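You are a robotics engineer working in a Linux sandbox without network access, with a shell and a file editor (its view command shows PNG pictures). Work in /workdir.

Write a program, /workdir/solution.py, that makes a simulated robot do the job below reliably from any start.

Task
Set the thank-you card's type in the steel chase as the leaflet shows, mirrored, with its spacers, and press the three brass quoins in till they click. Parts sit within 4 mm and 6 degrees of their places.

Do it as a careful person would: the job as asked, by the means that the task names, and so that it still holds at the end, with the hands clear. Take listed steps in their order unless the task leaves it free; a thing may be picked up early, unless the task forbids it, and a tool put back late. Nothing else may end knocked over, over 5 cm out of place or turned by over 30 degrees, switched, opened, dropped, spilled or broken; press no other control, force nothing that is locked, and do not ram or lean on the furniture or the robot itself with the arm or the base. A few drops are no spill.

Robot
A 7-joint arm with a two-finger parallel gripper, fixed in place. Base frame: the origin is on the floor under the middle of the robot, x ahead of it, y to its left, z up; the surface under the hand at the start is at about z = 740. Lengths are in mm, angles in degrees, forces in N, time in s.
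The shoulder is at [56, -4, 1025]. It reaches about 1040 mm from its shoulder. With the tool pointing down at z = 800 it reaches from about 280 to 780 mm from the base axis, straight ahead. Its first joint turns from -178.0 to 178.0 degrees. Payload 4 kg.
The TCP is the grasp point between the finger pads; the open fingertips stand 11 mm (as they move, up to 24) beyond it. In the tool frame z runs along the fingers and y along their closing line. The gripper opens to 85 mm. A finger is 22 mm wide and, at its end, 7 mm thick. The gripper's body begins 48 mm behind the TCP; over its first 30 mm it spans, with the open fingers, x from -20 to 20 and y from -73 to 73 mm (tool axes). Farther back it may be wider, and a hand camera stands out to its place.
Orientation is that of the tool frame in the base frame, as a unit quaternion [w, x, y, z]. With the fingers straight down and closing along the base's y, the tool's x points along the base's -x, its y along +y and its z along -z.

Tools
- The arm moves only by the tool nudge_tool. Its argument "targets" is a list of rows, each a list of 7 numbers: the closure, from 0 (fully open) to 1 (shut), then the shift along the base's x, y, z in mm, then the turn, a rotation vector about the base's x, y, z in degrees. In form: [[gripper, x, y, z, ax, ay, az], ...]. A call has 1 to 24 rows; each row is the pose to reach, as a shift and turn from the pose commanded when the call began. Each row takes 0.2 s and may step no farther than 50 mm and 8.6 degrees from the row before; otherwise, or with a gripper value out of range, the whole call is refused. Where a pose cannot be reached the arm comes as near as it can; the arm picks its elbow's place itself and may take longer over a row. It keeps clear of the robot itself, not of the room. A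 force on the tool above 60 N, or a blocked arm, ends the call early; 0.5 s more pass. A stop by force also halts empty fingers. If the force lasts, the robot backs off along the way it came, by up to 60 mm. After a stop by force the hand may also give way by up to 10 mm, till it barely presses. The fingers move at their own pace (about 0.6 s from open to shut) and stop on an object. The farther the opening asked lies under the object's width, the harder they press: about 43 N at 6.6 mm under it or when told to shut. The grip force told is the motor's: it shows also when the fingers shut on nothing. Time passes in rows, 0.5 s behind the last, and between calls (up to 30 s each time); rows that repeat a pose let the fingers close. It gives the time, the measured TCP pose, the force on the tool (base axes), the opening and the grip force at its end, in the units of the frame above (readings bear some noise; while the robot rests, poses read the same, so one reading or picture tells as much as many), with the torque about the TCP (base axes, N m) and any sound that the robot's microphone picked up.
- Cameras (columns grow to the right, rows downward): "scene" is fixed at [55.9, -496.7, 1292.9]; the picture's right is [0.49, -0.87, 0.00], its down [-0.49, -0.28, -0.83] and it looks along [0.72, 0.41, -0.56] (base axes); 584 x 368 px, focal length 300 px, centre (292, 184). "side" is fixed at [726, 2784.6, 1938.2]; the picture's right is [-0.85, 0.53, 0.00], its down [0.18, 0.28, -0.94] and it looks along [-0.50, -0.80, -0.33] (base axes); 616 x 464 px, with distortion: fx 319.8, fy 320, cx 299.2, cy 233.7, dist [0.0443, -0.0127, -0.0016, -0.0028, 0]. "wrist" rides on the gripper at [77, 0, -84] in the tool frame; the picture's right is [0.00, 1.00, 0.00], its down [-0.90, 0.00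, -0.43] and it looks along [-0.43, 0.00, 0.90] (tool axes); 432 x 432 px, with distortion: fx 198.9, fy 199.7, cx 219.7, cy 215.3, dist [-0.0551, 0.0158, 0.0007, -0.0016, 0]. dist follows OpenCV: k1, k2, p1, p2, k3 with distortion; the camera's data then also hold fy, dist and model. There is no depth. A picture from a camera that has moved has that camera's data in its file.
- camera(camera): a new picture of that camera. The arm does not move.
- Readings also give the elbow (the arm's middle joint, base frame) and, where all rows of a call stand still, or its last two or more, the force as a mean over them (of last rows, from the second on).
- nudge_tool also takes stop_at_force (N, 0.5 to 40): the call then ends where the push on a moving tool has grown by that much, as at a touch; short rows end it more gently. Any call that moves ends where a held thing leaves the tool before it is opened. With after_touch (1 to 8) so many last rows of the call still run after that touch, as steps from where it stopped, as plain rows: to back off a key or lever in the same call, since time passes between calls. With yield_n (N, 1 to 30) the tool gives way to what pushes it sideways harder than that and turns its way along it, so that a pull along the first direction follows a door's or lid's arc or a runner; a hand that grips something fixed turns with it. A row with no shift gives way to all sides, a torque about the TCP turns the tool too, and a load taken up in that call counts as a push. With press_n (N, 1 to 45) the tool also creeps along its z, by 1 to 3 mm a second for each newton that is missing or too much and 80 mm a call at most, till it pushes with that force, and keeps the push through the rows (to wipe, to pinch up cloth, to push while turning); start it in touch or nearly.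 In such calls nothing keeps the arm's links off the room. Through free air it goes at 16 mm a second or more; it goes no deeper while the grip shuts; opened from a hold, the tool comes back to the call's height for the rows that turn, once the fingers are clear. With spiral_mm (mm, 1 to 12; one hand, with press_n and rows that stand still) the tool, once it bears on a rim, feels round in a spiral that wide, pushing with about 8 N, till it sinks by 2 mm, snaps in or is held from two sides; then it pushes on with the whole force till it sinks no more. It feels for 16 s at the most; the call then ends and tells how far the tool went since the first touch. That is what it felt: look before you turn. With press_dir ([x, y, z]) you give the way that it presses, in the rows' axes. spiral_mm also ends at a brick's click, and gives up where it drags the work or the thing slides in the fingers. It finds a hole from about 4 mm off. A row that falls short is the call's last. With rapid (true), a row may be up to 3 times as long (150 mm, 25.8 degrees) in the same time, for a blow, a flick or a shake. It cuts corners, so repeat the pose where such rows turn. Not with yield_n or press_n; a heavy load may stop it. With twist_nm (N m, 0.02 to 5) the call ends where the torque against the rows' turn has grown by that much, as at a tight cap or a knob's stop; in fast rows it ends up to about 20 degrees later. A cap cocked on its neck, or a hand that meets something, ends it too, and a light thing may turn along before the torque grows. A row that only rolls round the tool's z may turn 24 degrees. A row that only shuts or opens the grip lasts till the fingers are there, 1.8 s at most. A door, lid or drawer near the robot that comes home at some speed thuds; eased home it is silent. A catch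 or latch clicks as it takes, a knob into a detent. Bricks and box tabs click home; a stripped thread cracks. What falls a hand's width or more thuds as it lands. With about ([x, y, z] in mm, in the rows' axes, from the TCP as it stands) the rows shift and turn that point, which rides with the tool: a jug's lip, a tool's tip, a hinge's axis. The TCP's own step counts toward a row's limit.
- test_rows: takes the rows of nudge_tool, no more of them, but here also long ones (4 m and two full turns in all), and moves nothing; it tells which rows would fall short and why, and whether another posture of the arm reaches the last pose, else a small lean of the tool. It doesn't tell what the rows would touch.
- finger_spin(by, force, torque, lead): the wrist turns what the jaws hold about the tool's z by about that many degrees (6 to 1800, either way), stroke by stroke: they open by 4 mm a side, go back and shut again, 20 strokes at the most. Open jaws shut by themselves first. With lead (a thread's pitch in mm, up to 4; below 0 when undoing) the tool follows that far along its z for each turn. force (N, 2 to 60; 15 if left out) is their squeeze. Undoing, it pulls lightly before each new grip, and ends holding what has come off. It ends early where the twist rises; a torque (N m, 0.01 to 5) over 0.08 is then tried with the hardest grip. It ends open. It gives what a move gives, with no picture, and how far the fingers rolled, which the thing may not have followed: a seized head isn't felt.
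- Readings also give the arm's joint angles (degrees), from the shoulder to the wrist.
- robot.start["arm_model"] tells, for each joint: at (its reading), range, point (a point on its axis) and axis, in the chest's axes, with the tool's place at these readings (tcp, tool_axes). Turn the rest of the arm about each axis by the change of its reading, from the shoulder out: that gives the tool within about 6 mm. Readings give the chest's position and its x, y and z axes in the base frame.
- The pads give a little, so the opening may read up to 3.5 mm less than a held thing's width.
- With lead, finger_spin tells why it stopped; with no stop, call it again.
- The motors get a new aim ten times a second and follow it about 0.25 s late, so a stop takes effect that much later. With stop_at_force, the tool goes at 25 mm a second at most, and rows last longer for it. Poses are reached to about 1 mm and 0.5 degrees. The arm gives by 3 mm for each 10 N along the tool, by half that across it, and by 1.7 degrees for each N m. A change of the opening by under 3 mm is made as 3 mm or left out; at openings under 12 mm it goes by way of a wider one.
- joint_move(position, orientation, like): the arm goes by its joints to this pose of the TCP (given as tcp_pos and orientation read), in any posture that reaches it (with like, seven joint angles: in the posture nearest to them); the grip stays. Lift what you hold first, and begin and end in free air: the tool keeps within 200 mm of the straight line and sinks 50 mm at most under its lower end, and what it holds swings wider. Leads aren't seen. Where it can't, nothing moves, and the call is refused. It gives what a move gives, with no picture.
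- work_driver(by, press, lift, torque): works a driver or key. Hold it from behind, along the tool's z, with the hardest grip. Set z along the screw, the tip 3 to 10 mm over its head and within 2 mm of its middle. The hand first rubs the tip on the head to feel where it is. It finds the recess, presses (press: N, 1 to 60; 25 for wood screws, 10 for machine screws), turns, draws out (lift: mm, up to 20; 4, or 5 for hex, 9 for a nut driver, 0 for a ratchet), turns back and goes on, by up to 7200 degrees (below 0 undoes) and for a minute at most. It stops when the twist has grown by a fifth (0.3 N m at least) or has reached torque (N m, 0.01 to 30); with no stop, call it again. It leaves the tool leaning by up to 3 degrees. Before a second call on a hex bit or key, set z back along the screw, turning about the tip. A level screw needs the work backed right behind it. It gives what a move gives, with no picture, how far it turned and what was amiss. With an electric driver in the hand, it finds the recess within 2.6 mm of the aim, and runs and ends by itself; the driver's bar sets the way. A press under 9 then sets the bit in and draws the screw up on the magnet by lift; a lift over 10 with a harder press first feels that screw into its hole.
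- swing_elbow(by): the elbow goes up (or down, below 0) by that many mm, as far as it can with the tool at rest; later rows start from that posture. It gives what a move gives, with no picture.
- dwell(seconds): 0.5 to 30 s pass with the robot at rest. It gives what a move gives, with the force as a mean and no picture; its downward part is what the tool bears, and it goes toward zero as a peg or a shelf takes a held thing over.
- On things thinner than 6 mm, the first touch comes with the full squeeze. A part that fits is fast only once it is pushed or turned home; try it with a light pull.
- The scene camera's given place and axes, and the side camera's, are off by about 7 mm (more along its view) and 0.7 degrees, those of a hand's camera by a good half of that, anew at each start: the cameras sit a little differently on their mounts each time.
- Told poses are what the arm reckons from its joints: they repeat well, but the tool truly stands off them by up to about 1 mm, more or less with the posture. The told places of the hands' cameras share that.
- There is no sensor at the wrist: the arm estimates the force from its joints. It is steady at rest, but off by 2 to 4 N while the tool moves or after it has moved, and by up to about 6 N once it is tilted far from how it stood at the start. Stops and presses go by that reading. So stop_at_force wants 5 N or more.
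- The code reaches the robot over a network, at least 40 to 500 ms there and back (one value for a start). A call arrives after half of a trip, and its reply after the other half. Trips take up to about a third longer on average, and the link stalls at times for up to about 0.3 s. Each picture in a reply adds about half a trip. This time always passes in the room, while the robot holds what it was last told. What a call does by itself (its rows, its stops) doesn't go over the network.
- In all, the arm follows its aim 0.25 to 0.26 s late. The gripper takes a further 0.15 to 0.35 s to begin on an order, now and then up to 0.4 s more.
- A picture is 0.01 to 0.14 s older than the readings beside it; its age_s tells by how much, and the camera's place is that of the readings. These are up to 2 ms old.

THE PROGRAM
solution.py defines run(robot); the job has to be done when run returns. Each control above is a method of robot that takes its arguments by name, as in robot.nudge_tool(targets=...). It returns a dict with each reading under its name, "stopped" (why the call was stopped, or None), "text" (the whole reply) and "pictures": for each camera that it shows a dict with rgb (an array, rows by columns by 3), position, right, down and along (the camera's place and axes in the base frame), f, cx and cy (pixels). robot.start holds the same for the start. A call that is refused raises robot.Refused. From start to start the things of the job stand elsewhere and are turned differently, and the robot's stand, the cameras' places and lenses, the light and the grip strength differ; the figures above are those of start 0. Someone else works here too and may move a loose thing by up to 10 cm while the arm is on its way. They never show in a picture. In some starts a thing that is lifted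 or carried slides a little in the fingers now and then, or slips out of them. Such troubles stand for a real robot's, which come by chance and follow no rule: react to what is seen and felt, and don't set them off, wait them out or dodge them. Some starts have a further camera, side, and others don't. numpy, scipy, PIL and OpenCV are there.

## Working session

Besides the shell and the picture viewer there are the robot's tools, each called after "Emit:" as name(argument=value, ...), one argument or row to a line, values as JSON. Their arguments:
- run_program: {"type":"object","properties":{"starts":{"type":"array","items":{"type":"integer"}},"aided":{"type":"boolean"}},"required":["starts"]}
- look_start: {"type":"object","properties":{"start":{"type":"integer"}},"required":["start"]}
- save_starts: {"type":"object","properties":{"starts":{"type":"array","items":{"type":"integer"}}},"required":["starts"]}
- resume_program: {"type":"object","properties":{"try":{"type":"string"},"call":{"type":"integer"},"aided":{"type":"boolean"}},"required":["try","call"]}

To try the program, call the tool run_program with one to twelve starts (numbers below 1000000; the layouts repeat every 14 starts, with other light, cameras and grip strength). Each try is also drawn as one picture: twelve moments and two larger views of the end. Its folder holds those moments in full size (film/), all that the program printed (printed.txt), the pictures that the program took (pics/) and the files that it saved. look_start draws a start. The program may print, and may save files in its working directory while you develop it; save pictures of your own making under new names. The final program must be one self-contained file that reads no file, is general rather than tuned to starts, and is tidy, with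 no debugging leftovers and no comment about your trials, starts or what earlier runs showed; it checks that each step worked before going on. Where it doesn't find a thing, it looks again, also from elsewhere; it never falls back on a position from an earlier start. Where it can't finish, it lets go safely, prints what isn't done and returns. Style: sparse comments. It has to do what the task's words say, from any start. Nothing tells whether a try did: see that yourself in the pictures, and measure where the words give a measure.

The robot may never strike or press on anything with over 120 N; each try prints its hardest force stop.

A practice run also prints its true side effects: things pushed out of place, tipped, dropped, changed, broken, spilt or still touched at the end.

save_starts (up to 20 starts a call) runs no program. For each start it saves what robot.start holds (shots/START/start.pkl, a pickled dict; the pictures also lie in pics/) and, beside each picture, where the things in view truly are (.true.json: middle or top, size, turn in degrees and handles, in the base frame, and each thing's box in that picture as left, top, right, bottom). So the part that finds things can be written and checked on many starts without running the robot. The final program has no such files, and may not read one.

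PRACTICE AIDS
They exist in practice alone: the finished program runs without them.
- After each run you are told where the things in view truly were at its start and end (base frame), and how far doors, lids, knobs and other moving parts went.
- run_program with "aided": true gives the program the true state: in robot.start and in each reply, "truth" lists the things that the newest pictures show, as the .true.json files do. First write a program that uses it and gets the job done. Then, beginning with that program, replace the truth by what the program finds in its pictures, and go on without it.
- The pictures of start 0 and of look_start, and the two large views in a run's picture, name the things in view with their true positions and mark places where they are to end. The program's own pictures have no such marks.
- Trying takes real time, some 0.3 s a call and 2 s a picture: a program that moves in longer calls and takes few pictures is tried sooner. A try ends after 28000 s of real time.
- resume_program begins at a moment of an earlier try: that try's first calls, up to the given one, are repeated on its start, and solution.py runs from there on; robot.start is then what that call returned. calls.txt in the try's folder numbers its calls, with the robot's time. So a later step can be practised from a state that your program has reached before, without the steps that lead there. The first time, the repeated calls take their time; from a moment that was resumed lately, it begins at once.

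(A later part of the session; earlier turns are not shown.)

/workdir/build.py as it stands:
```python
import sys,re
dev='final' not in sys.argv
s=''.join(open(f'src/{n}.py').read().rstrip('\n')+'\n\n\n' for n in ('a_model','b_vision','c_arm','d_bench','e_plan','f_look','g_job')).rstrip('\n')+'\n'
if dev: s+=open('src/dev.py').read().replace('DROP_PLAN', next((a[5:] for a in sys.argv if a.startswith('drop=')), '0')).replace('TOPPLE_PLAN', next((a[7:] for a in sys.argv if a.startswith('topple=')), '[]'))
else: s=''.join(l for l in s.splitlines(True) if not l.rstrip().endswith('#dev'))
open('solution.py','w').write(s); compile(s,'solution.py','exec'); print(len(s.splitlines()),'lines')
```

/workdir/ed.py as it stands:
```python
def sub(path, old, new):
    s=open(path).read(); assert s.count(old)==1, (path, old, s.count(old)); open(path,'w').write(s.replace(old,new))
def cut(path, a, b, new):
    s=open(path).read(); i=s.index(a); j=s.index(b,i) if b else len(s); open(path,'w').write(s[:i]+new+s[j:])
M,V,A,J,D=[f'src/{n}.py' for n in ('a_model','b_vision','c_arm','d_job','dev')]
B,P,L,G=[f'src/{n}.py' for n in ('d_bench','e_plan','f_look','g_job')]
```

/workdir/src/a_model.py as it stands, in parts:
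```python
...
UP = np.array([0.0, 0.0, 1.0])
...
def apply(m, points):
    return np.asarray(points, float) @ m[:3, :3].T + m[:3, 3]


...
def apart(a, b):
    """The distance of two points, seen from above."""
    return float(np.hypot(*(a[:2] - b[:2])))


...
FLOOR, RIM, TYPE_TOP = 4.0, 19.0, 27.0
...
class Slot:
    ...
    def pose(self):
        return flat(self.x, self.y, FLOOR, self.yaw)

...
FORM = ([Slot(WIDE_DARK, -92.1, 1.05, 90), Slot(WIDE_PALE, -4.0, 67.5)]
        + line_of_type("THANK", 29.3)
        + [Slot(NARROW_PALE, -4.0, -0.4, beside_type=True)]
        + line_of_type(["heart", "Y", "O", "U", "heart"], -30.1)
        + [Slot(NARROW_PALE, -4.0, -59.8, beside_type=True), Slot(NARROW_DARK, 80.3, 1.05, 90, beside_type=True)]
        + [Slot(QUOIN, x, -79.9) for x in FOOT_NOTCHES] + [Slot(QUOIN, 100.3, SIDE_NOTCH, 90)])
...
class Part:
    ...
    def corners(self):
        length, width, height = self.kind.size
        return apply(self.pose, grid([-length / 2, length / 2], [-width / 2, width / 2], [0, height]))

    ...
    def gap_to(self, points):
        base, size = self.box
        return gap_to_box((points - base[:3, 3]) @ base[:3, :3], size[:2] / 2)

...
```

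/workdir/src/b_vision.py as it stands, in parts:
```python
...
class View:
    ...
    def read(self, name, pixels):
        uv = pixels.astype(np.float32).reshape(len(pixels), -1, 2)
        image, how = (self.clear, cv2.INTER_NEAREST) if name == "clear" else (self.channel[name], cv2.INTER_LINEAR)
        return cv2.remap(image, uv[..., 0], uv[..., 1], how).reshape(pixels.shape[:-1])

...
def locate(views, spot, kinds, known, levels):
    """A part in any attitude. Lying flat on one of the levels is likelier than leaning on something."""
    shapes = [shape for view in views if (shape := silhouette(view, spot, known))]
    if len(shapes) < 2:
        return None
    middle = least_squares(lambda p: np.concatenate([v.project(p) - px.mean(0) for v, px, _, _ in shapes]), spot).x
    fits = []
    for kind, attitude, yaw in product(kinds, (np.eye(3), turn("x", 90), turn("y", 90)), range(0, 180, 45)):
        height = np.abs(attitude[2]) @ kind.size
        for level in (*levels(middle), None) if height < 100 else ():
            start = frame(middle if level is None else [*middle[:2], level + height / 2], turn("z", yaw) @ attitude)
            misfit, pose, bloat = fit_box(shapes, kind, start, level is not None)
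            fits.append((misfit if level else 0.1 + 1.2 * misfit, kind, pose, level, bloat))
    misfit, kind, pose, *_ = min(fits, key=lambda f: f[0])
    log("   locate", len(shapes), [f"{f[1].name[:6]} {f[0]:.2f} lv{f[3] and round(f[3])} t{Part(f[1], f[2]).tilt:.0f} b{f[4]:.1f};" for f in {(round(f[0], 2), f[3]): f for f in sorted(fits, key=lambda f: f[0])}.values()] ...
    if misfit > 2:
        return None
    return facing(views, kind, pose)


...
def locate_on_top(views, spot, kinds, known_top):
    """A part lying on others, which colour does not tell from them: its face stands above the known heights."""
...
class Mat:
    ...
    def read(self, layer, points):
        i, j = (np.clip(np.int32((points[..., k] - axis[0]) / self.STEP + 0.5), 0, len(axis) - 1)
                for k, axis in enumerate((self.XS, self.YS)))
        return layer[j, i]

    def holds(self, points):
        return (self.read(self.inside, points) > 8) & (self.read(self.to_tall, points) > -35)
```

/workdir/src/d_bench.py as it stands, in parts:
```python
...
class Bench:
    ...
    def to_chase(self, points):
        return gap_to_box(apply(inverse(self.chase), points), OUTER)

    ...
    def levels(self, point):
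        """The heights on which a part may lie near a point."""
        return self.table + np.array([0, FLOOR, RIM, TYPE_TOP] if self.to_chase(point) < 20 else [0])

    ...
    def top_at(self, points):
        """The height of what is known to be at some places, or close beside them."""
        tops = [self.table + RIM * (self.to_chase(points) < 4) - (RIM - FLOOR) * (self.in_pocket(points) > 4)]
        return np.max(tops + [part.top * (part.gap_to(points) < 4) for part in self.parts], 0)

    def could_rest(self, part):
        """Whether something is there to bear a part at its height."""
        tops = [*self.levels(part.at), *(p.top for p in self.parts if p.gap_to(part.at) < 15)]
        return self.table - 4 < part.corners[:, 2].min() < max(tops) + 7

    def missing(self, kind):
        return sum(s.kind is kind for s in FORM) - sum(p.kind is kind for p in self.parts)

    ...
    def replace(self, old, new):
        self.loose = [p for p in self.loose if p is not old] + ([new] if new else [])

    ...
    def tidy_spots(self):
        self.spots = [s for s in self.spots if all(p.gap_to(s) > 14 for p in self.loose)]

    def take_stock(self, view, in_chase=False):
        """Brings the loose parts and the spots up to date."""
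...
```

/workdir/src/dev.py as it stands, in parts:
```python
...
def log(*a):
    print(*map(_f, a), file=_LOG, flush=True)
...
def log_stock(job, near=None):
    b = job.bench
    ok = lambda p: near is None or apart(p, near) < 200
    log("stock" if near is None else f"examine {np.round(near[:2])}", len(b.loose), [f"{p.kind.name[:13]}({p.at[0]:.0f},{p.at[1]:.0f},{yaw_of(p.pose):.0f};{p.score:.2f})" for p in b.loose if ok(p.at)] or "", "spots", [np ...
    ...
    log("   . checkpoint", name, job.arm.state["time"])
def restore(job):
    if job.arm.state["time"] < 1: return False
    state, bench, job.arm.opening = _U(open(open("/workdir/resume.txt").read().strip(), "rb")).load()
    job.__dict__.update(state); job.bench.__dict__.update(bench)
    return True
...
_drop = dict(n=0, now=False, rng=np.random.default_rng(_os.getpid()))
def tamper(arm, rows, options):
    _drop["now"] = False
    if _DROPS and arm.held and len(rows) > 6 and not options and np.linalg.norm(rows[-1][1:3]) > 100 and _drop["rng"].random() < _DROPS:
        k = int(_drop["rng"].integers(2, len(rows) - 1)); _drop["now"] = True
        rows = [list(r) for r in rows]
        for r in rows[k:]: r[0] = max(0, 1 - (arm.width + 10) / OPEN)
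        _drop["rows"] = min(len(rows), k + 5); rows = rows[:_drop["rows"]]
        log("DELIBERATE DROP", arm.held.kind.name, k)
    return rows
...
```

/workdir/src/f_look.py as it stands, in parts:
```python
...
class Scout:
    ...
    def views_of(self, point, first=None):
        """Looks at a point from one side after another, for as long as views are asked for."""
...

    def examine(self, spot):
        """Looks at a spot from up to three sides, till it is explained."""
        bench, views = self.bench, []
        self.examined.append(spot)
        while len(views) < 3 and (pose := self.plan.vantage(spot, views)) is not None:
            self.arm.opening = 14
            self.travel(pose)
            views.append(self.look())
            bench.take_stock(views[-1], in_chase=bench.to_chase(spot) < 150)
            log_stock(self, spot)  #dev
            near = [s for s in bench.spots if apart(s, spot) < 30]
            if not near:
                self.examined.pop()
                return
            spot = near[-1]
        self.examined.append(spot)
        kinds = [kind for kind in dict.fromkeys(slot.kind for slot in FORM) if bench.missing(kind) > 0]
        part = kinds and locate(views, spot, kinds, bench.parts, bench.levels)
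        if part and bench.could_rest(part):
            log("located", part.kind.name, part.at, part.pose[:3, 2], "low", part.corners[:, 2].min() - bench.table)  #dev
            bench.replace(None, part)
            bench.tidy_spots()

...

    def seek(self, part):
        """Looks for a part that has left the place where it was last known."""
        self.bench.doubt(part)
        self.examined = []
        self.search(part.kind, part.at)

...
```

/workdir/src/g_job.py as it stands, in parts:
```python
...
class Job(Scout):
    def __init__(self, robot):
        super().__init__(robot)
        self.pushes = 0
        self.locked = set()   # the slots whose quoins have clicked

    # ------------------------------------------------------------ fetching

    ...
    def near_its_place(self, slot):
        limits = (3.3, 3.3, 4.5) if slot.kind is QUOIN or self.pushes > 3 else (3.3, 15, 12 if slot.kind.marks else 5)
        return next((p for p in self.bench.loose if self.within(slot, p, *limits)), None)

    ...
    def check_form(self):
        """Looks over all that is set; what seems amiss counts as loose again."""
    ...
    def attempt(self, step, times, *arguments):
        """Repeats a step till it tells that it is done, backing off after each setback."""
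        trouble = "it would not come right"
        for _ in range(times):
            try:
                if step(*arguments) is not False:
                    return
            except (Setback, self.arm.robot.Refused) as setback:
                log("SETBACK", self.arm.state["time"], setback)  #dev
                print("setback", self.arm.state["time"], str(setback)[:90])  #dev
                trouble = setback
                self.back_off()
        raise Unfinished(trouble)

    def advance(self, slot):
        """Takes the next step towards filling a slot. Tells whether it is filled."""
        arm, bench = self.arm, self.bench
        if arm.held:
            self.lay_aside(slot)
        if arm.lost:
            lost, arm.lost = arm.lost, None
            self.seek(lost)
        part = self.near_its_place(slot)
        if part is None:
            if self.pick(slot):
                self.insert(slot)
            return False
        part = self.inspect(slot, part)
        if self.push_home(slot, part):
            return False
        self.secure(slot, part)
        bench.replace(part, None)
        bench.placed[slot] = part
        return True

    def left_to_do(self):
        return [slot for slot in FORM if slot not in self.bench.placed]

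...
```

View /tmp/m.png

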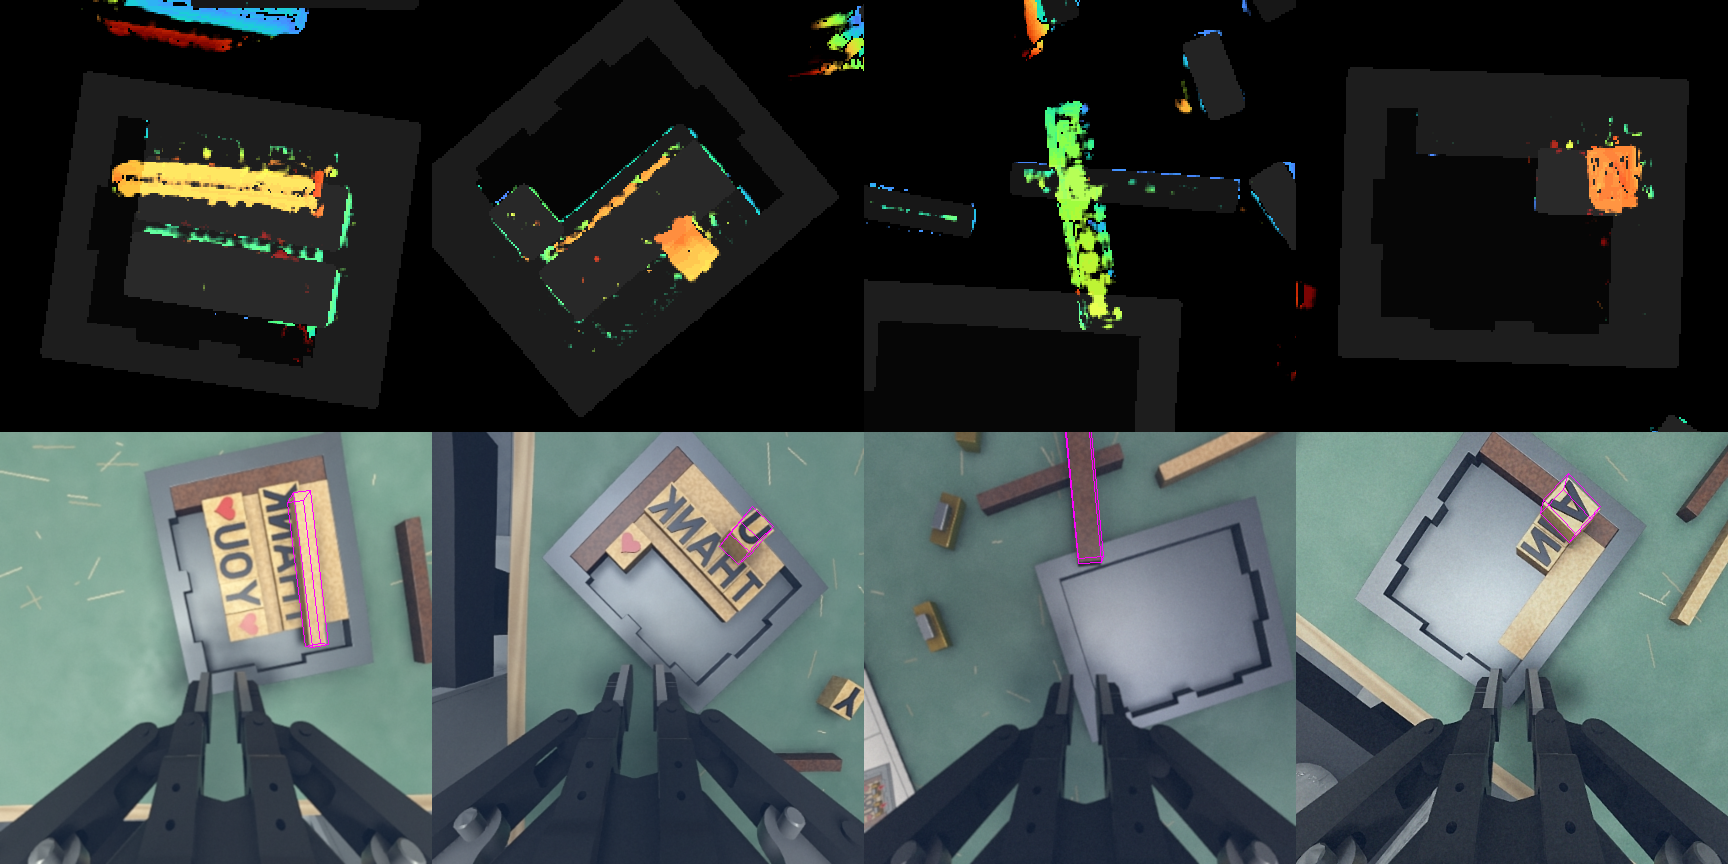

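```bash
cd /workdir && python3 - <<'E'
from ed import *
cut(L,'    def examine(','    def seek(','''    def examine(self, spot, kind):
        """Looks at a spot from one side after another, till the part is found or there is nothing to explain."""
        bench, views = self.bench, []
        for view in self.views_of(spot):
            views.append(view)
            bench.take_stock(view, in_chase=bench.to_chase(spot) < 150)
            log_stock(self, spot)  #dev
            near = [s for s in bench.spots if apart(s, spot) < 30]
            if bench.missing(kind) <= 0 or not near and bench.to_chase(spot) > 40:
                return
            spot = near[-1] if near else spot
        self.examined.append(spot)
        kinds = [kind for kind in dict.fromkeys(slot.kind for slot in FORM) if bench.missing(kind) > 0]
        finders = [lambda: locate(views, spot, kinds, bench.parts, bench.levels(spot)),
                   lambda: locate_on_top(views, spot, kinds, bench.top_at)]
        crowded = min([bench.to_chase(spot), *(p.gap_to(spot) for p in bench.loose)]) < kind.size[0] / 2
        for finder in finders[::-1 if crowded else 1] if len(views) > 1 else ():
            if (part := finder()) and bench.could_rest(part):
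                log("located", part.kind.name, part.at, part.pose[:3, 2], "low", part.corners[:, 2].min() - bench.table)  #dev
                bench.replace(None, part)
                return bench.tidy_spots()

    def search(self, kind, near=None):
        """Examines the spots while a part of this kind is unaccounted for. The leaflet's pictures make false ones."""
        bench = self.bench
        middle = apply(bench.chase, RIM * UP)

        def unlikeliness(spot):
            to_tall = bench.mat.read(bench.mat.to_tall, spot)
            if near is not None:
                return apart(spot, near) + 150 * (to_tall < 5)
            return 100 - min(to_tall, 100) + 200 * (to_tall < 15 and self.surveys < 3) + 150 * (spot is middle)

        for _ in range(5):
            spots = [s for s in (*bench.spots, middle)
                     if unlikeliness(s) < 260 and all(apart(s, e) > 35 for e in self.examined)]
            if bench.missing(kind) <= 0 or not spots:
                return
            self.examine(min(spots, key=unlikeliness), kind)

''')
sub(V,'for level in (*levels(middle), None)','for level in (*levels, None)')
sub(B,'''        return np.max(tops + [part.top * (part.gap_to(points) < 4) for part in self.parts], 0)
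''','''        tops += [part.top * (part.gap_to(points) < 4) for part in self.parts]
        return np.where(self.mat.holds(points), np.max(tops, 0), self.table + 100)
''')
sub(G,'''        self.locked = set()   # the slots whose quoins have clicked
''','''        self.locked = set()      # the slots whose quoins have clicked
        self.disturbed = False   # something went wrong near what is set
''')
sub(G,'''                trouble = setback
''','''                trouble = setback
                self.disturbed |= any(apart(p.at, self.arm.pose[:3, 3]) < 160 for p in self.bench.placed.values())
''')
sub(G,'''        part = self.near_its_place(slot)
        if part is None:
''','''        covered = bench.missing(slot.kind) > 0 or any(p.askew and bench.to_chase(p.at) < 30 for p in bench.loose)
        if self.disturbed and not covered:
            self.disturbed = False
            self.check_form()
            return slot is not self.left_to_do()[0]
        part = self.near_its_place(slot)
        if part is None:
''')
sub(G,'"""Takes the next step towards filling a slot. Tells whether it is filled."""','"""Takes the next step towards filling a slot. Tells whether it is time for another slot."""')
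sub(D,'''        k = int(_drop["rng"].integers(2, len(rows) - 1)); _drop["now"] = True
''','''        k = int(_drop["rng"].integers(2, len(rows) - 1)); _drop["now"] = True
        if _drop["rng"].random() < 0.6 and _JOB[0].bench.placed:
            gaps = [min(p.gap_to(arm.aim[:3, 3] + r[1:4]) for p in _JOB[0].bench.parts) for r in rows]
            k = int(np.clip(np.argmin(gaps) - _drop["rng"].integers(0, 3), 2, len(rows) - 2))
''')
sub(D,'def restore(job):\n','_JOB = [None]\ndef restore(job):\n    _JOB[0] = job\n')
E
python3 build.py drop=0.25 "topple=[('narrow pale spacer',[(0,1,0)])]"
```

```text
2079 lines
```

Emit:
run_program(
  starts=[15,17,18,20,21,22,27,42],
)

```text
start 15: the program ran to its end; ended at 943 s after 570 calls; force stops 0; side effects: none; picture: runs/023_start15/film.png
truly, at the start (base frame, mm): steel chase middle [624.0, -101.0, 749.0], turned -90.0 degrees; wide dark spacer middle [582.0, -426.0, 747.0], turned -180.0 degrees; narrow dark spacer middle [580.0, -281.0, 747.0], turned -175.0 degrees; wide pale spacer middle [937.0, -336.0, 747.0], turned -175.0 degrees; letter t type middle [579.0, 225.0, 752.0], turned -48.0 degrees; letter h type middle [467.0, 203.0, 752.0], turned -81.0 degrees; letter a type middle [432.0, 74.0, 752.0], turned -20.0 degrees; letter n type middle [469.0, -83.0, 752.0], turned 165.0 degrees; letter k type middle [643.0, 92.0, 752.0], turned 131.0 degrees; narrow pale spacer middle [504.0, -347.0, 747.0], turned 12.0 degrees; heart ornament middle [560.0, 115.0, 752.0], turned -46.0 degrees; letter y type middle [779.0, 80.0, 752.0], turned 154.0 degrees; letter o type middle [786.0, -35.0, 752.0], turned -127.0 degrees; letter u type middle [644.0, 311.0, 752.0], turned -89.0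 degrees; heart ornament middle [448.0, -14.0, 752.0], turned -172.0 degrees; narrow pale spacer middle [688.0, -554.0, 747.0], turned 166.0 degrees
truly, at the end (base frame, mm): steel chase middle [624.0, -101.0, 749.0], turned -90.0 degrees; wide dark spacer middle [625.0, -9.0, 751.0], turned -180.0 degrees; narrow dark spacer middle [625.0, -181.0, 751.0], turned -180.0 degrees; wide pale spacer middle [692.0, -97.0, 751.0], turned 90.0 degrees; letter t type middle [654.0, -158.0, 756.0], turned -90.0 degrees; letter h type middle [654.0, -128.0, 756.0], turned -90.0 degrees; letter a type middle [654.0, -96.0, 756.0], turned -90.0 degrees; letter n type middle [654.0, -65.0, 756.0], turned 90.0 degrees; letter k type middle [654.0, -35.0, 756.0], turned -90.0 degrees; narrow pale spacer middle [624.0, -97.0, 751.0], turned -90.0 degrees; heart ornament middle [595.0, -36.0, 756.0], turned -90.0 degrees; letter y type middle [594.0, -126.0, 756.0], turned -90.0 degrees; letter o type middle [595.0, -94.0, 756.0], turned 90.0 degrees; letter u type middle [595.0, -64.0, 756.0], turned -90.0 degrees; heart ornament middle [594.0, -157.0, 756.0], turned -90.0 degrees; narrow pale spacer middle [565.0, -97.0, 751.0], turned 90.0 degrees
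setback 125.9 the wide dark spacer slipped out
setback 201.6 the wide pale spacer slipped out
setback 704.6 the quoin slipped out
setback 781.1 the quoin slipped out
setback 897.6 the quoin slipped out
The form is set and its three quoins have clicked.

start 17: the program ran to its end; ended at 1971 s after 1157 calls; force stops 0; side effects: none; picture: runs/023_start17/film.png
truly, at the start (base frame, mm): steel chase middle [452.0, -22.0, 749.0], turned -178.0 degrees; wide dark spacer middle [579.0, -302.0, 747.0], turned -11.0 degrees; narrow dark spacer middle [712.0, -150.0, 747.0], turned 3.0 degrees; wide pale spacer middle [771.0, -400.0, 747.0], turned 33.0 degrees; letter t type middle [754.0, 112.0, 752.0], turned 108.0 degrees; letter h type middle [599.0, 272.0, 752.0], turned -109.0 degrees; letter a type middle [801.0, -3.0, 752.0], turned 140.0 degrees; letter n type middle [788.0, 180.0, 752.0], turned -151.0 degrees; letter k type middle [510.0, 161.0, 752.0], turned -83.0 degrees; narrow pale spacer middle [607.0, -216.0, 747.0], turned 9.0 degrees; heart ornament middle [582.0, 156.0, 752.0], turned -58.0 degrees; letter y type middle [585.0, 437.0, 752.0], turned 122.0 degrees; letter o type middle [443.0, 374.0, 752.0], turned 93.0 degrees; letter u type middle [440.0, 472.0, 752.0], turned 68.0 degrees; heart ornament middle [414.0, 273.0, 752.0], turned -152.0 degrees; narrow pale spacer middle [590.0, -400.0, 747.0], turned 8.0 degrees
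truly, at the end (base frame, mm): steel chase middle [452.0, -22.0, 749.0], turned -178.0 degrees; wide dark spacer middle [544.0, -20.0, 751.0], turned -88.0 degrees; narrow dark spacer middle [372.0, -26.0, 751.0], turned -88.0 degrees; wide pale spacer middle [458.0, -89.0, 751.0], turned 2.0 degrees; letter t type middle [396.0, -54.0, 756.0], turned -178.0 degrees; letter h type middle [425.0, -53.0, 756.0], turned -178.0 degrees; letter a type middle [457.0, -51.0, 756.0], turned -178.0 degrees; letter n type middle [489.0, -50.0, 756.0], turned -178.0 degrees; letter k type middle [518.0, -49.0, 756.0], turned -178.0 degrees; narrow pale spacer middle [456.0, -22.0, 751.0], turned 2.0 degrees; heart ornament middle [516.0, 10.0, 756.0], turned -178.0 degrees; letter y type middle [425.0, 7.0, 756.0], turned -178.0 degrees; letter o type middle [457.0, 8.0, 756.0], turned 2.0 degrees; letter u type middle [487.0, 9.0, 756.0], turned -178.0 degrees; heart ornament middle [394.0, 5.0, 756.0], turned -178.0 degrees; narrow pale spacer middle [454.0, 37.0, 751.0], turned 2.0 degrees
setback 202.1 the wide pale spacer slipped out
setback 291.1 the K slipped out
setback 531.1 the fingers missed the heart
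setback 631.5 the O slipped out
setback 836.4 the quoin slipped out
setback 894.5 the fingers missed the quoin
setback 935.6 the fingers missed the quoin
setback 977.3 the fingers missed the quoin
setback 1019.4 the fingers missed the quoin
setback 1062.3 the fingers missed the quoin
setback 1103.8 the fingers missed the quoin
setback 1143.8 the fingers missed the quoin
setback 1184.9 the fingers missed the quoin
setback 1244.1 the arm stopped: it fell short
setback 1342.2 the quoin slipped out
setback 1367.3 the quoin slipped out
setback 1424.6 the fingers missed the quoin
setback 1469.0 the fingers missed the quoin
setback 1514.2 the fingers missed the quoin
setback 1559.0 the fingers missed the quoin
setback 1603.5 the fingers missed the quoin
setback 1630.8 the fingers missed the quoin
setback 1679.3 the fingers missed the quoin
setback 1707.2 the fingers missed the quoin
setback 1752.0 the fingers missed the quoin
setback 1786.3 the quoin slipped out
setback 1896.6 the quoin slipped out
The form is set and its three quoins have clicked.

start 18: the program ran to its end; ended at 860 s after 518 calls; force stops 0; side effects: none; picture: runs/023_start18/film.png
truly, at the start (base frame, mm): steel chase middle [624.0, -151.0, 749.0], turned -90.0 degrees; wide dark spacer middle [598.0, -441.0, 747.0], turned 3.0 degrees; narrow dark spacer middle [647.0, -308.0, 747.0], turned 3.0 degrees; wide pale spacer middle [519.0, -682.0, 747.0], turned 29.0 degrees; letter t type middle [634.0, 210.0, 752.0], turned 178.0 degrees; letter h type middle [373.0, 109.0, 752.0], turned 40.0 degrees; letter a type middle [654.0, 304.0, 752.0], turned 90.0 degrees; letter n type middle [780.0, 101.0, 752.0], turned 27.0 degrees; letter k type middle [593.0, 92.0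, 752.0], turned -1.0 degrees; narrow pale spacer middle [598.0, -374.0, 747.0], turned -10.0 degrees; heart ornament middle [443.0, 39.0, 752.0], turned 18.0 degrees; letter y type middle [444.0, -71.0, 752.0], turned 171.0 degrees; letter o type middle [694.0, 88.0, 752.0], turned 84.0 degrees; letter u type middle [474.0, 122.0, 752.0], turned -83.0 degrees; heart ornament middle [573.0, 210.0, 752.0], turned 149.0 degrees; narrow pale spacer middle [395.0, -314.0, 747.0], turned -114.0 degrees
truly, at the end (base frame, mm): steel chase middle [624.0, -151.0, 749.0], turned -90.0 degrees; wide dark spacer middle [625.0, -59.0, 751.0], turned 0.0 degrees; narrow dark spacer middle [625.0, -231.0, 751.0], turned 0.0 degrees; wide pale spacer middle [692.0, -147.0, 751.0], turned -90.0 degrees; letter t type middle [654.0, -208.0, 756.0], turned -90.0 degrees; letter h type middle [654.0, -179.0, 756.0], turned -90.0 degrees; letter a type middle [654.0, -146.0, 756.0], turned -90.0 degrees; letter n type middle [654.0, -115.0, 756.0], turned -90.0 degrees; letter k type middle [654.0, -86.0, 756.0], turned -90.0 degrees; narrow pale spacer middle [624.0, -147.0, 751.0], turned -90.0 degrees; heart ornament middle [595.0, -86.0, 756.0], turned -90.0 degrees; letter y type middle [594.0, -176.0, 756.0], turned -90.0 degrees; letter o type middle [594.0, -145.0, 756.0], turned -90.0 degrees; letter u type middle [594.0, -115.0, 756.0], turned -90.0 degrees; heart ornament middle [594.0, -208.0, 756.0], turned -90.0 degrees; narrow pale spacer middle [565.0, -147.0, 751.0], turned -90.0 degrees
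setback 447.1 the U slipped out
setback 528.0 the O slipped out
The form is set and its three quoins have clicked.

start 20: the program ran to its end; ended at 1113 s after 633 calls; force stops 0; side effects: none; picture: runs/023_start20/film.png
truly, at the start (base frame, mm): steel chase middle [627.0, -146.0, 749.0], turned -90.0 degrees; wide dark spacer middle [790.0, -485.0, 747.0], turned -175.0 degrees; narrow dark spacer middle [413.0, -326.0, 747.0], turned -20.0 degrees; wide pale spacer middle [757.0, -606.0, 747.0], turned -11.0 degrees; letter t type middle [709.0, 266.0, 752.0], turned -29.0 degrees; letter h type middle [526.0, 155.0, 752.0], turned -147.0 degrees; letter a type middle [665.0, 141.0, 752.0], turned -172.0 degrees; letter n type middle [525.0, 228.0, 752.0], turned -16.0 degrees; letter k type middle [522.0, 63.0, 752.0], turned 10.0 degrees; narrow pale spacer middle [640.0, -349.0, 747.0], turned -164.0 degrees; heart ornament middle [374.0, -61.0, 752.0], turned -61.0 degrees; letter y type middle [678.0, 53.0, 752.0], turned -114.0 degrees; letter o type middle [602.0, 196.0, 752.0], turned -19.0 degrees; letter u type middle [610.0, 352.0, 752.0], turned -172.0 degrees; heart ornament middle [766.0, 19.0, 752.0], turned 171.0 degrees; narrow pale spacer middle [551.0, -543.0, 747.0], turned 5.0 degrees
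truly, at the end (base frame, mm): steel chase middle [627.0, -146.0, 749.0], turned -90.0 degrees; wide dark spacer middle [628.0, -54.0, 751.0], turned 180.0 degrees; narrow dark spacer middle [628.0, -225.0, 751.0], turned 0.0 degrees; wide pale spacer middle [694.0, -142.0, 751.0], turned -90.0 degrees; letter t type middle [656.0, -203.0, 756.0], turned -90.0 degrees; letter h type middle [656.0, -174.0, 756.0], turned 90.0 degrees; letter a type middle [656.0, -141.0, 756.0], turned -90.0 degrees; letter n type middle [656.0, -110.0, 756.0], turned -90.0 degrees; letter k type middle [656.0, -80.0, 756.0], turned -90.0 degrees; narrow pale spacer middle [627.0, -141.0, 751.0], turned 90.0 degrees; heart ornament middle [597.0, -80.0, 756.0], turned -90.0 degrees; letter y type middle [597.0, -171.0, 756.0], turned -90.0 degrees; letter o type middle [597.0, -139.0, 756.0], turned -90.0 degrees; letter u type middle [597.0, -109.0, 756.0], turned -90.0 degrees; heart ornament middle [597.0, -202.0, 756.0], turned -90.0 degrees; narrow pale spacer middle [568.0, -141.0, 751.0], turned -90.0 degrees
setback 278.7 the N slipped out
setback 767.6 the heart slipped out
The form is set and its three quoins have clicked.

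start 21: the program ran to its end; ended at 1423 s after 859 calls; force stops 0; side effects: none; picture: runs/023_start21/film.png
truly, at the start (base frame, mm): steel chase middle [550.0, -62.0, 749.0], turned -171.0 degrees; wide dark spacer middle [639.0, -346.0, 747.0], turned -4.0 degrees; narrow dark spacer middle [606.0, -252.0, 747.0], turned 0.0 degrees; wide pale spacer middle [656.0, -566.0, 747.0], turned -107.0 degrees; letter t type middle [438.0, 412.0, 752.0], turned -67.0 degrees; letter h type middle [743.0, 392.0, 752.0], turned -12.0 degrees; letter a type middle [576.0, 193.0, 752.0], turned -158.0 degrees; letter n type middle [482.0, 259.0, 752.0], turned -175.0 degrees; letter k type middle [735.0, -144.0, 752.0], turned 148.0 degrees; narrow pale spacer middle [612.0, -292.0, 747.0], turned -1.0 degrees; heart ornament middle [769.0, 146.0, 752.0], turned 0.0 degrees; letter y type middle [781.0, 59.0, 752.0], turned -12.0 degrees; letter o type middle [585.0, 385.0, 752.0], turned 166.0 degrees; letter u type middle [494.0, 129.0, 752.0], turned 34.0 degrees; heart ornament middle [664.0, 157.0, 752.0], turned -54.0 degrees; narrow pale spacer middle [646.0, -412.0, 747.0], turned 17.0 degrees
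truly, at the end (base frame, mm): steel chase middle [550.0, -62.0, 749.0], turned -171.0 degrees; wide dark spacer middle [641.0, -49.0, 751.0], turned -81.0 degrees; narrow dark spacer middle [472.0, -76.0, 751.0], turned -81.0 degrees; wide pale spacer middle [565.0, -129.0, 751.0], turned 9.0 degrees; letter t type middle [499.0, -100.0, 756.0], turned -171.0 degrees; letter h type middle [527.0, -96.0, 756.0], turned 9.0 degrees; letter a type middle [559.0, -91.0, 756.0], turned -171.0 degrees; letter n type middle [590.0, -86.0, 756.0], turned -171.0 degrees; letter k type middle [619.0, -82.0, 756.0], turned -171.0 degrees; narrow pale spacer middle [554.0, -62.0, 751.0], turned 9.0 degrees; heart ornament middle [490.0, -42.0, 756.0], turned -171.0 degrees; letter y type middle [521.0, -37.0, 756.0], turned -171.0 degrees; letter o type middle [552.0, -32.0, 756.0], turned -171.0 degrees; letter u type middle [581.0, -28.0, 756.0], turned -171.0 degrees; heart ornament middle [610.0, -23.0, 756.0], turned -171.0 degrees; narrow pale spacer middle [545.0, -3.0, 751.0], turned 9.0 degrees
setback 228.2 the K slipped out
setback 312.3 the N slipped out
setback 357.0 the A slipped out
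setback 450.8 the T slipped out
setback 595.7 the U slipped out
setback 694.1 the Y slipped out
setback 728.3 the Y slipped out
setback 894.6 the narrow pale spacer slipped out
setback 921.4 the fingers missed the narrow pale spacer
setback 1066.1 there is no hold on the narrow pale spacer
setback 1130.5 the narrow pale spacer lies on its side
The form is set and its three quoins have clicked.

start 22: the program ran to its end; ended at 1302 s after 771 calls; force stops 0; side effects: none; picture: runs/023_start22/film.png
truly, at the start (base frame, mm): steel chase middle [510.0, -46.0, 749.0], turned -91.0 degrees; wide dark spacer middle [692.0, -333.0, 747.0], turned 3.0 degrees; narrow dark spacer middle [730.0, -150.0, 747.0], turned 42.0 degrees; wide pale spacer middle [650.0, -603.0, 747.0], turned -9.0 degrees; letter t type middle [576.0, 343.0, 752.0], turned -177.0 degrees; letter h type middle [361.0, 242.0, 752.0], turned -148.0 degrees; letter a type middle [682.0, 144.0, 752.0], turned 129.0 degrees; letter n type middle [676.0, 254.0, 752.0], turned 118.0 degrees; letter k type middle [507.0, 313.0, 752.0], turned 91.0 degrees; narrow pale spacer middle [774.0, -543.0, 747.0], turned -76.0 degrees; heart ornament middle [780.0, 149.0, 752.0], turned -32.0 degrees; letter y type middle [702.0, -38.0, 752.0], turned 66.0 degrees; letter o type middle [788.0, 61.0, 752.0], turned 178.0 degrees; letter u type middle [392.0, 144.0, 752.0], turned -134.0 degrees; heart ornament middle [593.0, 168.0, 752.0], turned -156.0 degrees; narrow pale spacer middle [522.0, -432.0, 747.0], turned -40.0 degrees
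truly, at the end (base frame, mm): steel chase middle [510.0, -46.0, 749.0], turned -91.0 degrees; wide dark spacer middle [512.0, 46.0, 751.0], turned -1.0 degrees; narrow dark spacer middle [510.0, -125.0, 751.0], turned -1.0 degrees; wide pale spacer middle [577.0, -42.0, 751.0], turned -91.0 degrees; letter t type middle [539.0, -103.0, 756.0], turned -91.0 degrees; letter h type middle [539.0, -74.0, 756.0], turned -91.0 degrees; letter a type middle [539.0, -41.0, 756.0], turned -91.0 degrees; letter n type middle [540.0, -10.0, 756.0], turned -91.0 degrees; letter k type middle [540.0, 19.0, 756.0], turned -91.0 degrees; narrow pale spacer middle [451.0, -41.0, 751.0], turned -91.0 degrees; heart ornament middle [480.0, -102.0, 756.0], turned -90.0 degrees; letter y type middle [480.0, -71.0, 756.0], turned -90.0 degrees; letter o type middle [480.0, -39.0, 756.0], turned 89.0 degrees; letter u type middle [481.0, -9.0, 756.0], turned -91.0 degrees; heart ornament middle [481.0, 20.0, 756.0], turned -91.0 degrees; narrow pale spacer middle [510.0, -41.0, 751.0], turned -91.0 degrees
setback 180.8 the wide pale spacer slipped out
setback 216.9 the wide pale spacer slipped out
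setback 311.2 the K slipped out
setback 346.4 the K slipped out
setback 436.5 the N slipped out
setback 566.8 the N slipped out
setback 629.0 the N slipped out
setback 738.2 the H slipped out
setback 880.1 the heart slipped out
setback 1240.6 the quoin slipped out
setback 1258.0 the quoin slipped out
The form is set and its three quoins have clicked.

start 27: the program ran to its end; ended at 2306 s after 1212 calls; force stops 0; side effects: none; picture: runs/023_start27/film.png
truly, at the start (base frame, mm): steel chase middle [482.0, -56.0, 749.0], turned -177.0 degrees; wide dark spacer middle [838.0, -442.0, 747.0], turned 112.0 degrees; narrow dark spacer middle [574.0, -245.0, 747.0], turned 5.0 degrees; wide pale spacer middle [663.0, -449.0, 747.0], turned 61.0 degrees; letter t type middle [712.0, 227.0, 752.0], turned -87.0 degrees; letter h type middle [571.0, 314.0, 752.0], turned -61.0 degrees; letter a type middle [730.0, 339.0, 752.0], turned 163.0 degrees; letter n type middle [540.0, 452.0, 752.0], turned -108.0 degrees; letter k type middle [780.0, 94.0, 752.0], turned 150.0 degrees; narrow pale spacer middle [381.0, -232.0, 747.0], turned 10.0 degrees; heart ornament middle [577.0, 382.0, 752.0], turned 163.0 degrees; letter y type middle [691.0, 164.0, 752.0], turned -29.0 degrees; letter o type middle [532.0, 106.0, 752.0], turned 2.0 degrees; letter u type middle [620.0, 236.0, 752.0], turned 84.0 degrees; heart ornament middle [791.0, 275.0, 752.0], turned 162.0 degrees; narrow pale spacer middle [503.0, -446.0, 747.0], turned -109.0 degrees
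truly, at the end (base frame, mm): steel chase middle [482.0, -56.0, 749.0], turned -177.0 degrees; wide dark spacer middle [574.0, -51.0, 751.0], turned 93.0 degrees; narrow dark spacer middle [574.0, -245.0, 747.0], turned 5.0 degrees; wide pale spacer middle [489.0, -123.0, 751.0], turned -177.0 degrees; letter t type middle [712.0, 227.0, 752.0], turned -87.0 degrees; letter h type middle [571.0, 314.0, 752.0], turned -61.0 degrees; letter a type middle [440.0, 73.0, 761.0], turned -142.0 degrees; letter n type middle [519.0, -83.0, 756.0], turned -177.0 degrees; letter k type middle [549.0, -81.0, 756.0], turned -177.0 degrees; narrow pale spacer middle [360.0, -300.0, 747.0], turned -11.0 degrees; heart ornament middle [577.0, 382.0, 752.0], turned 163.0 degrees; letter y type middle [691.0, 164.0, 752.0], turned -29.0 degrees; letter o type middle [532.0, 106.0, 752.0], turned 2.0 degrees; letter u type middle [620.0, 236.0, 752.0], turned 84.0 degrees; heart ornament middle [791.0, 275.0, 752.0], turned 162.0 degrees; narrow pale spacer middle [503.0, -446.0, 747.0], turned -109.0 degrees
setback 228.0 the wide pale spacer slipped out
setback 252.2 the wide pale spacer slipped out
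setback 294.4 the wide pale spacer slipped out
setback 451.5 the A slipped out
setback 482.8 the fingers missed the A
setback 717.3 there is no hold on the A
setback 912.0 there is no hold on the A
setback 1113.2 there is no hold on the A
setback 1315.5 there is no hold on the A
setback 1521.4 there is no hold on the A
setback 1729.7 there is no hold on the A
setback 1936.4 there is no hold on the A
setback 2140.3 there is no hold on the A
Stopped: DEV CAP.
Not set: A, H, T, narrow pale spacer, heart, U, O, Y, heart, narrow pale spacer, narrow dark spacer, quoin, quoin, quoin.

start 42: the program ran to its end; ended at 1034 s after 626 calls; force stops 0; side effects: none; picture: runs/023_start42/film.png
truly, at the start (base frame, mm): steel chase middle [446.0, 35.0, 749.0], turned -41.0 degrees; wide dark spacer middle [750.0, -139.0, 747.0], turned 110.0 degrees; narrow dark spacer middle [592.0, -192.0, 747.0], turned 4.0 degrees; wide pale spacer middle [547.0, -511.0, 747.0], turned -32.0 degrees; letter t type middle [560.0, 488.0, 752.0], turned -46.0 degrees; letter h type middle [625.0, 246.0, 752.0], turned -108.0 degrees; letter a type middle [696.0, 74.0, 752.0], turned -14.0 degrees; letter n type middle [620.0, 375.0, 752.0], turned -11.0 degrees; letter k type middle [762.0, 79.0, 752.0], turned 93.0 degrees; narrow pale spacer middle [608.0, -272.0, 747.0], turned 4.0 degrees; heart ornament middle [472.0, 318.0, 752.0], turned 144.0 degrees; letter y type middle [659.0, -96.0, 752.0], turned 155.0 degrees; letter o type middle [750.0, 171.0, 752.0], turned -109.0 degrees; letter u type middle [785.0, 379.0, 752.0], turned -134.0 degrees; heart ornament middle [732.0, 279.0, 752.0], turned 90.0 degrees; narrow pale spacer middle [553.0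, -357.0, 747.0], turned -22.0 degrees
truly, at the end (base frame, mm): steel chase middle [446.0, 35.0, 749.0], turned -40.0 degrees; wide dark spacer middle [377.0, 96.0, 751.0], turned -130.0 degrees; narrow dark spacer middle [508.0, -15.0, 751.0], turned 50.0 degrees; wide pale spacer middle [487.0, 90.0, 751.0], turned -40.0 degrees; letter t type middle [509.0, 21.0, 756.0], turned -41.0 degrees; letter h type middle [486.0, 40.0, 756.0], turned 139.0 degrees; letter a type middle [462.0, 61.0, 756.0], turned -41.0 degrees; letter n type middle [438.0, 81.0, 756.0], turned -41.0 degrees; letter k type middle [416.0, 100.0, 756.0], turned -41.0 degrees; narrow pale spacer middle [405.0, -7.0, 751.0], turned -41.0 degrees; heart ornament middle [378.0, 55.0, 756.0], turned -41.0 degrees; letter y type middle [446.0, -4.0, 756.0], turned -40.0 degrees; letter o type middle [422.0, 17.0, 756.0], turned 139.0 degrees; letter u type middle [399.0, 37.0, 756.0], turned -41.0 degrees; heart ornament middle [469.0, -23.0, 756.0], turned -40.0 degrees; narrow pale spacer middle [443.0, 38.0, 751.0], turned -41.0 degrees
setback 183.9 the wide pale spacer slipped out
setback 380.4 the fingers missed the K
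setback 902.3 the quoin slipped out
setback 990.0 the quoin slipped out
The form is set and its three quoins have clicked.
```

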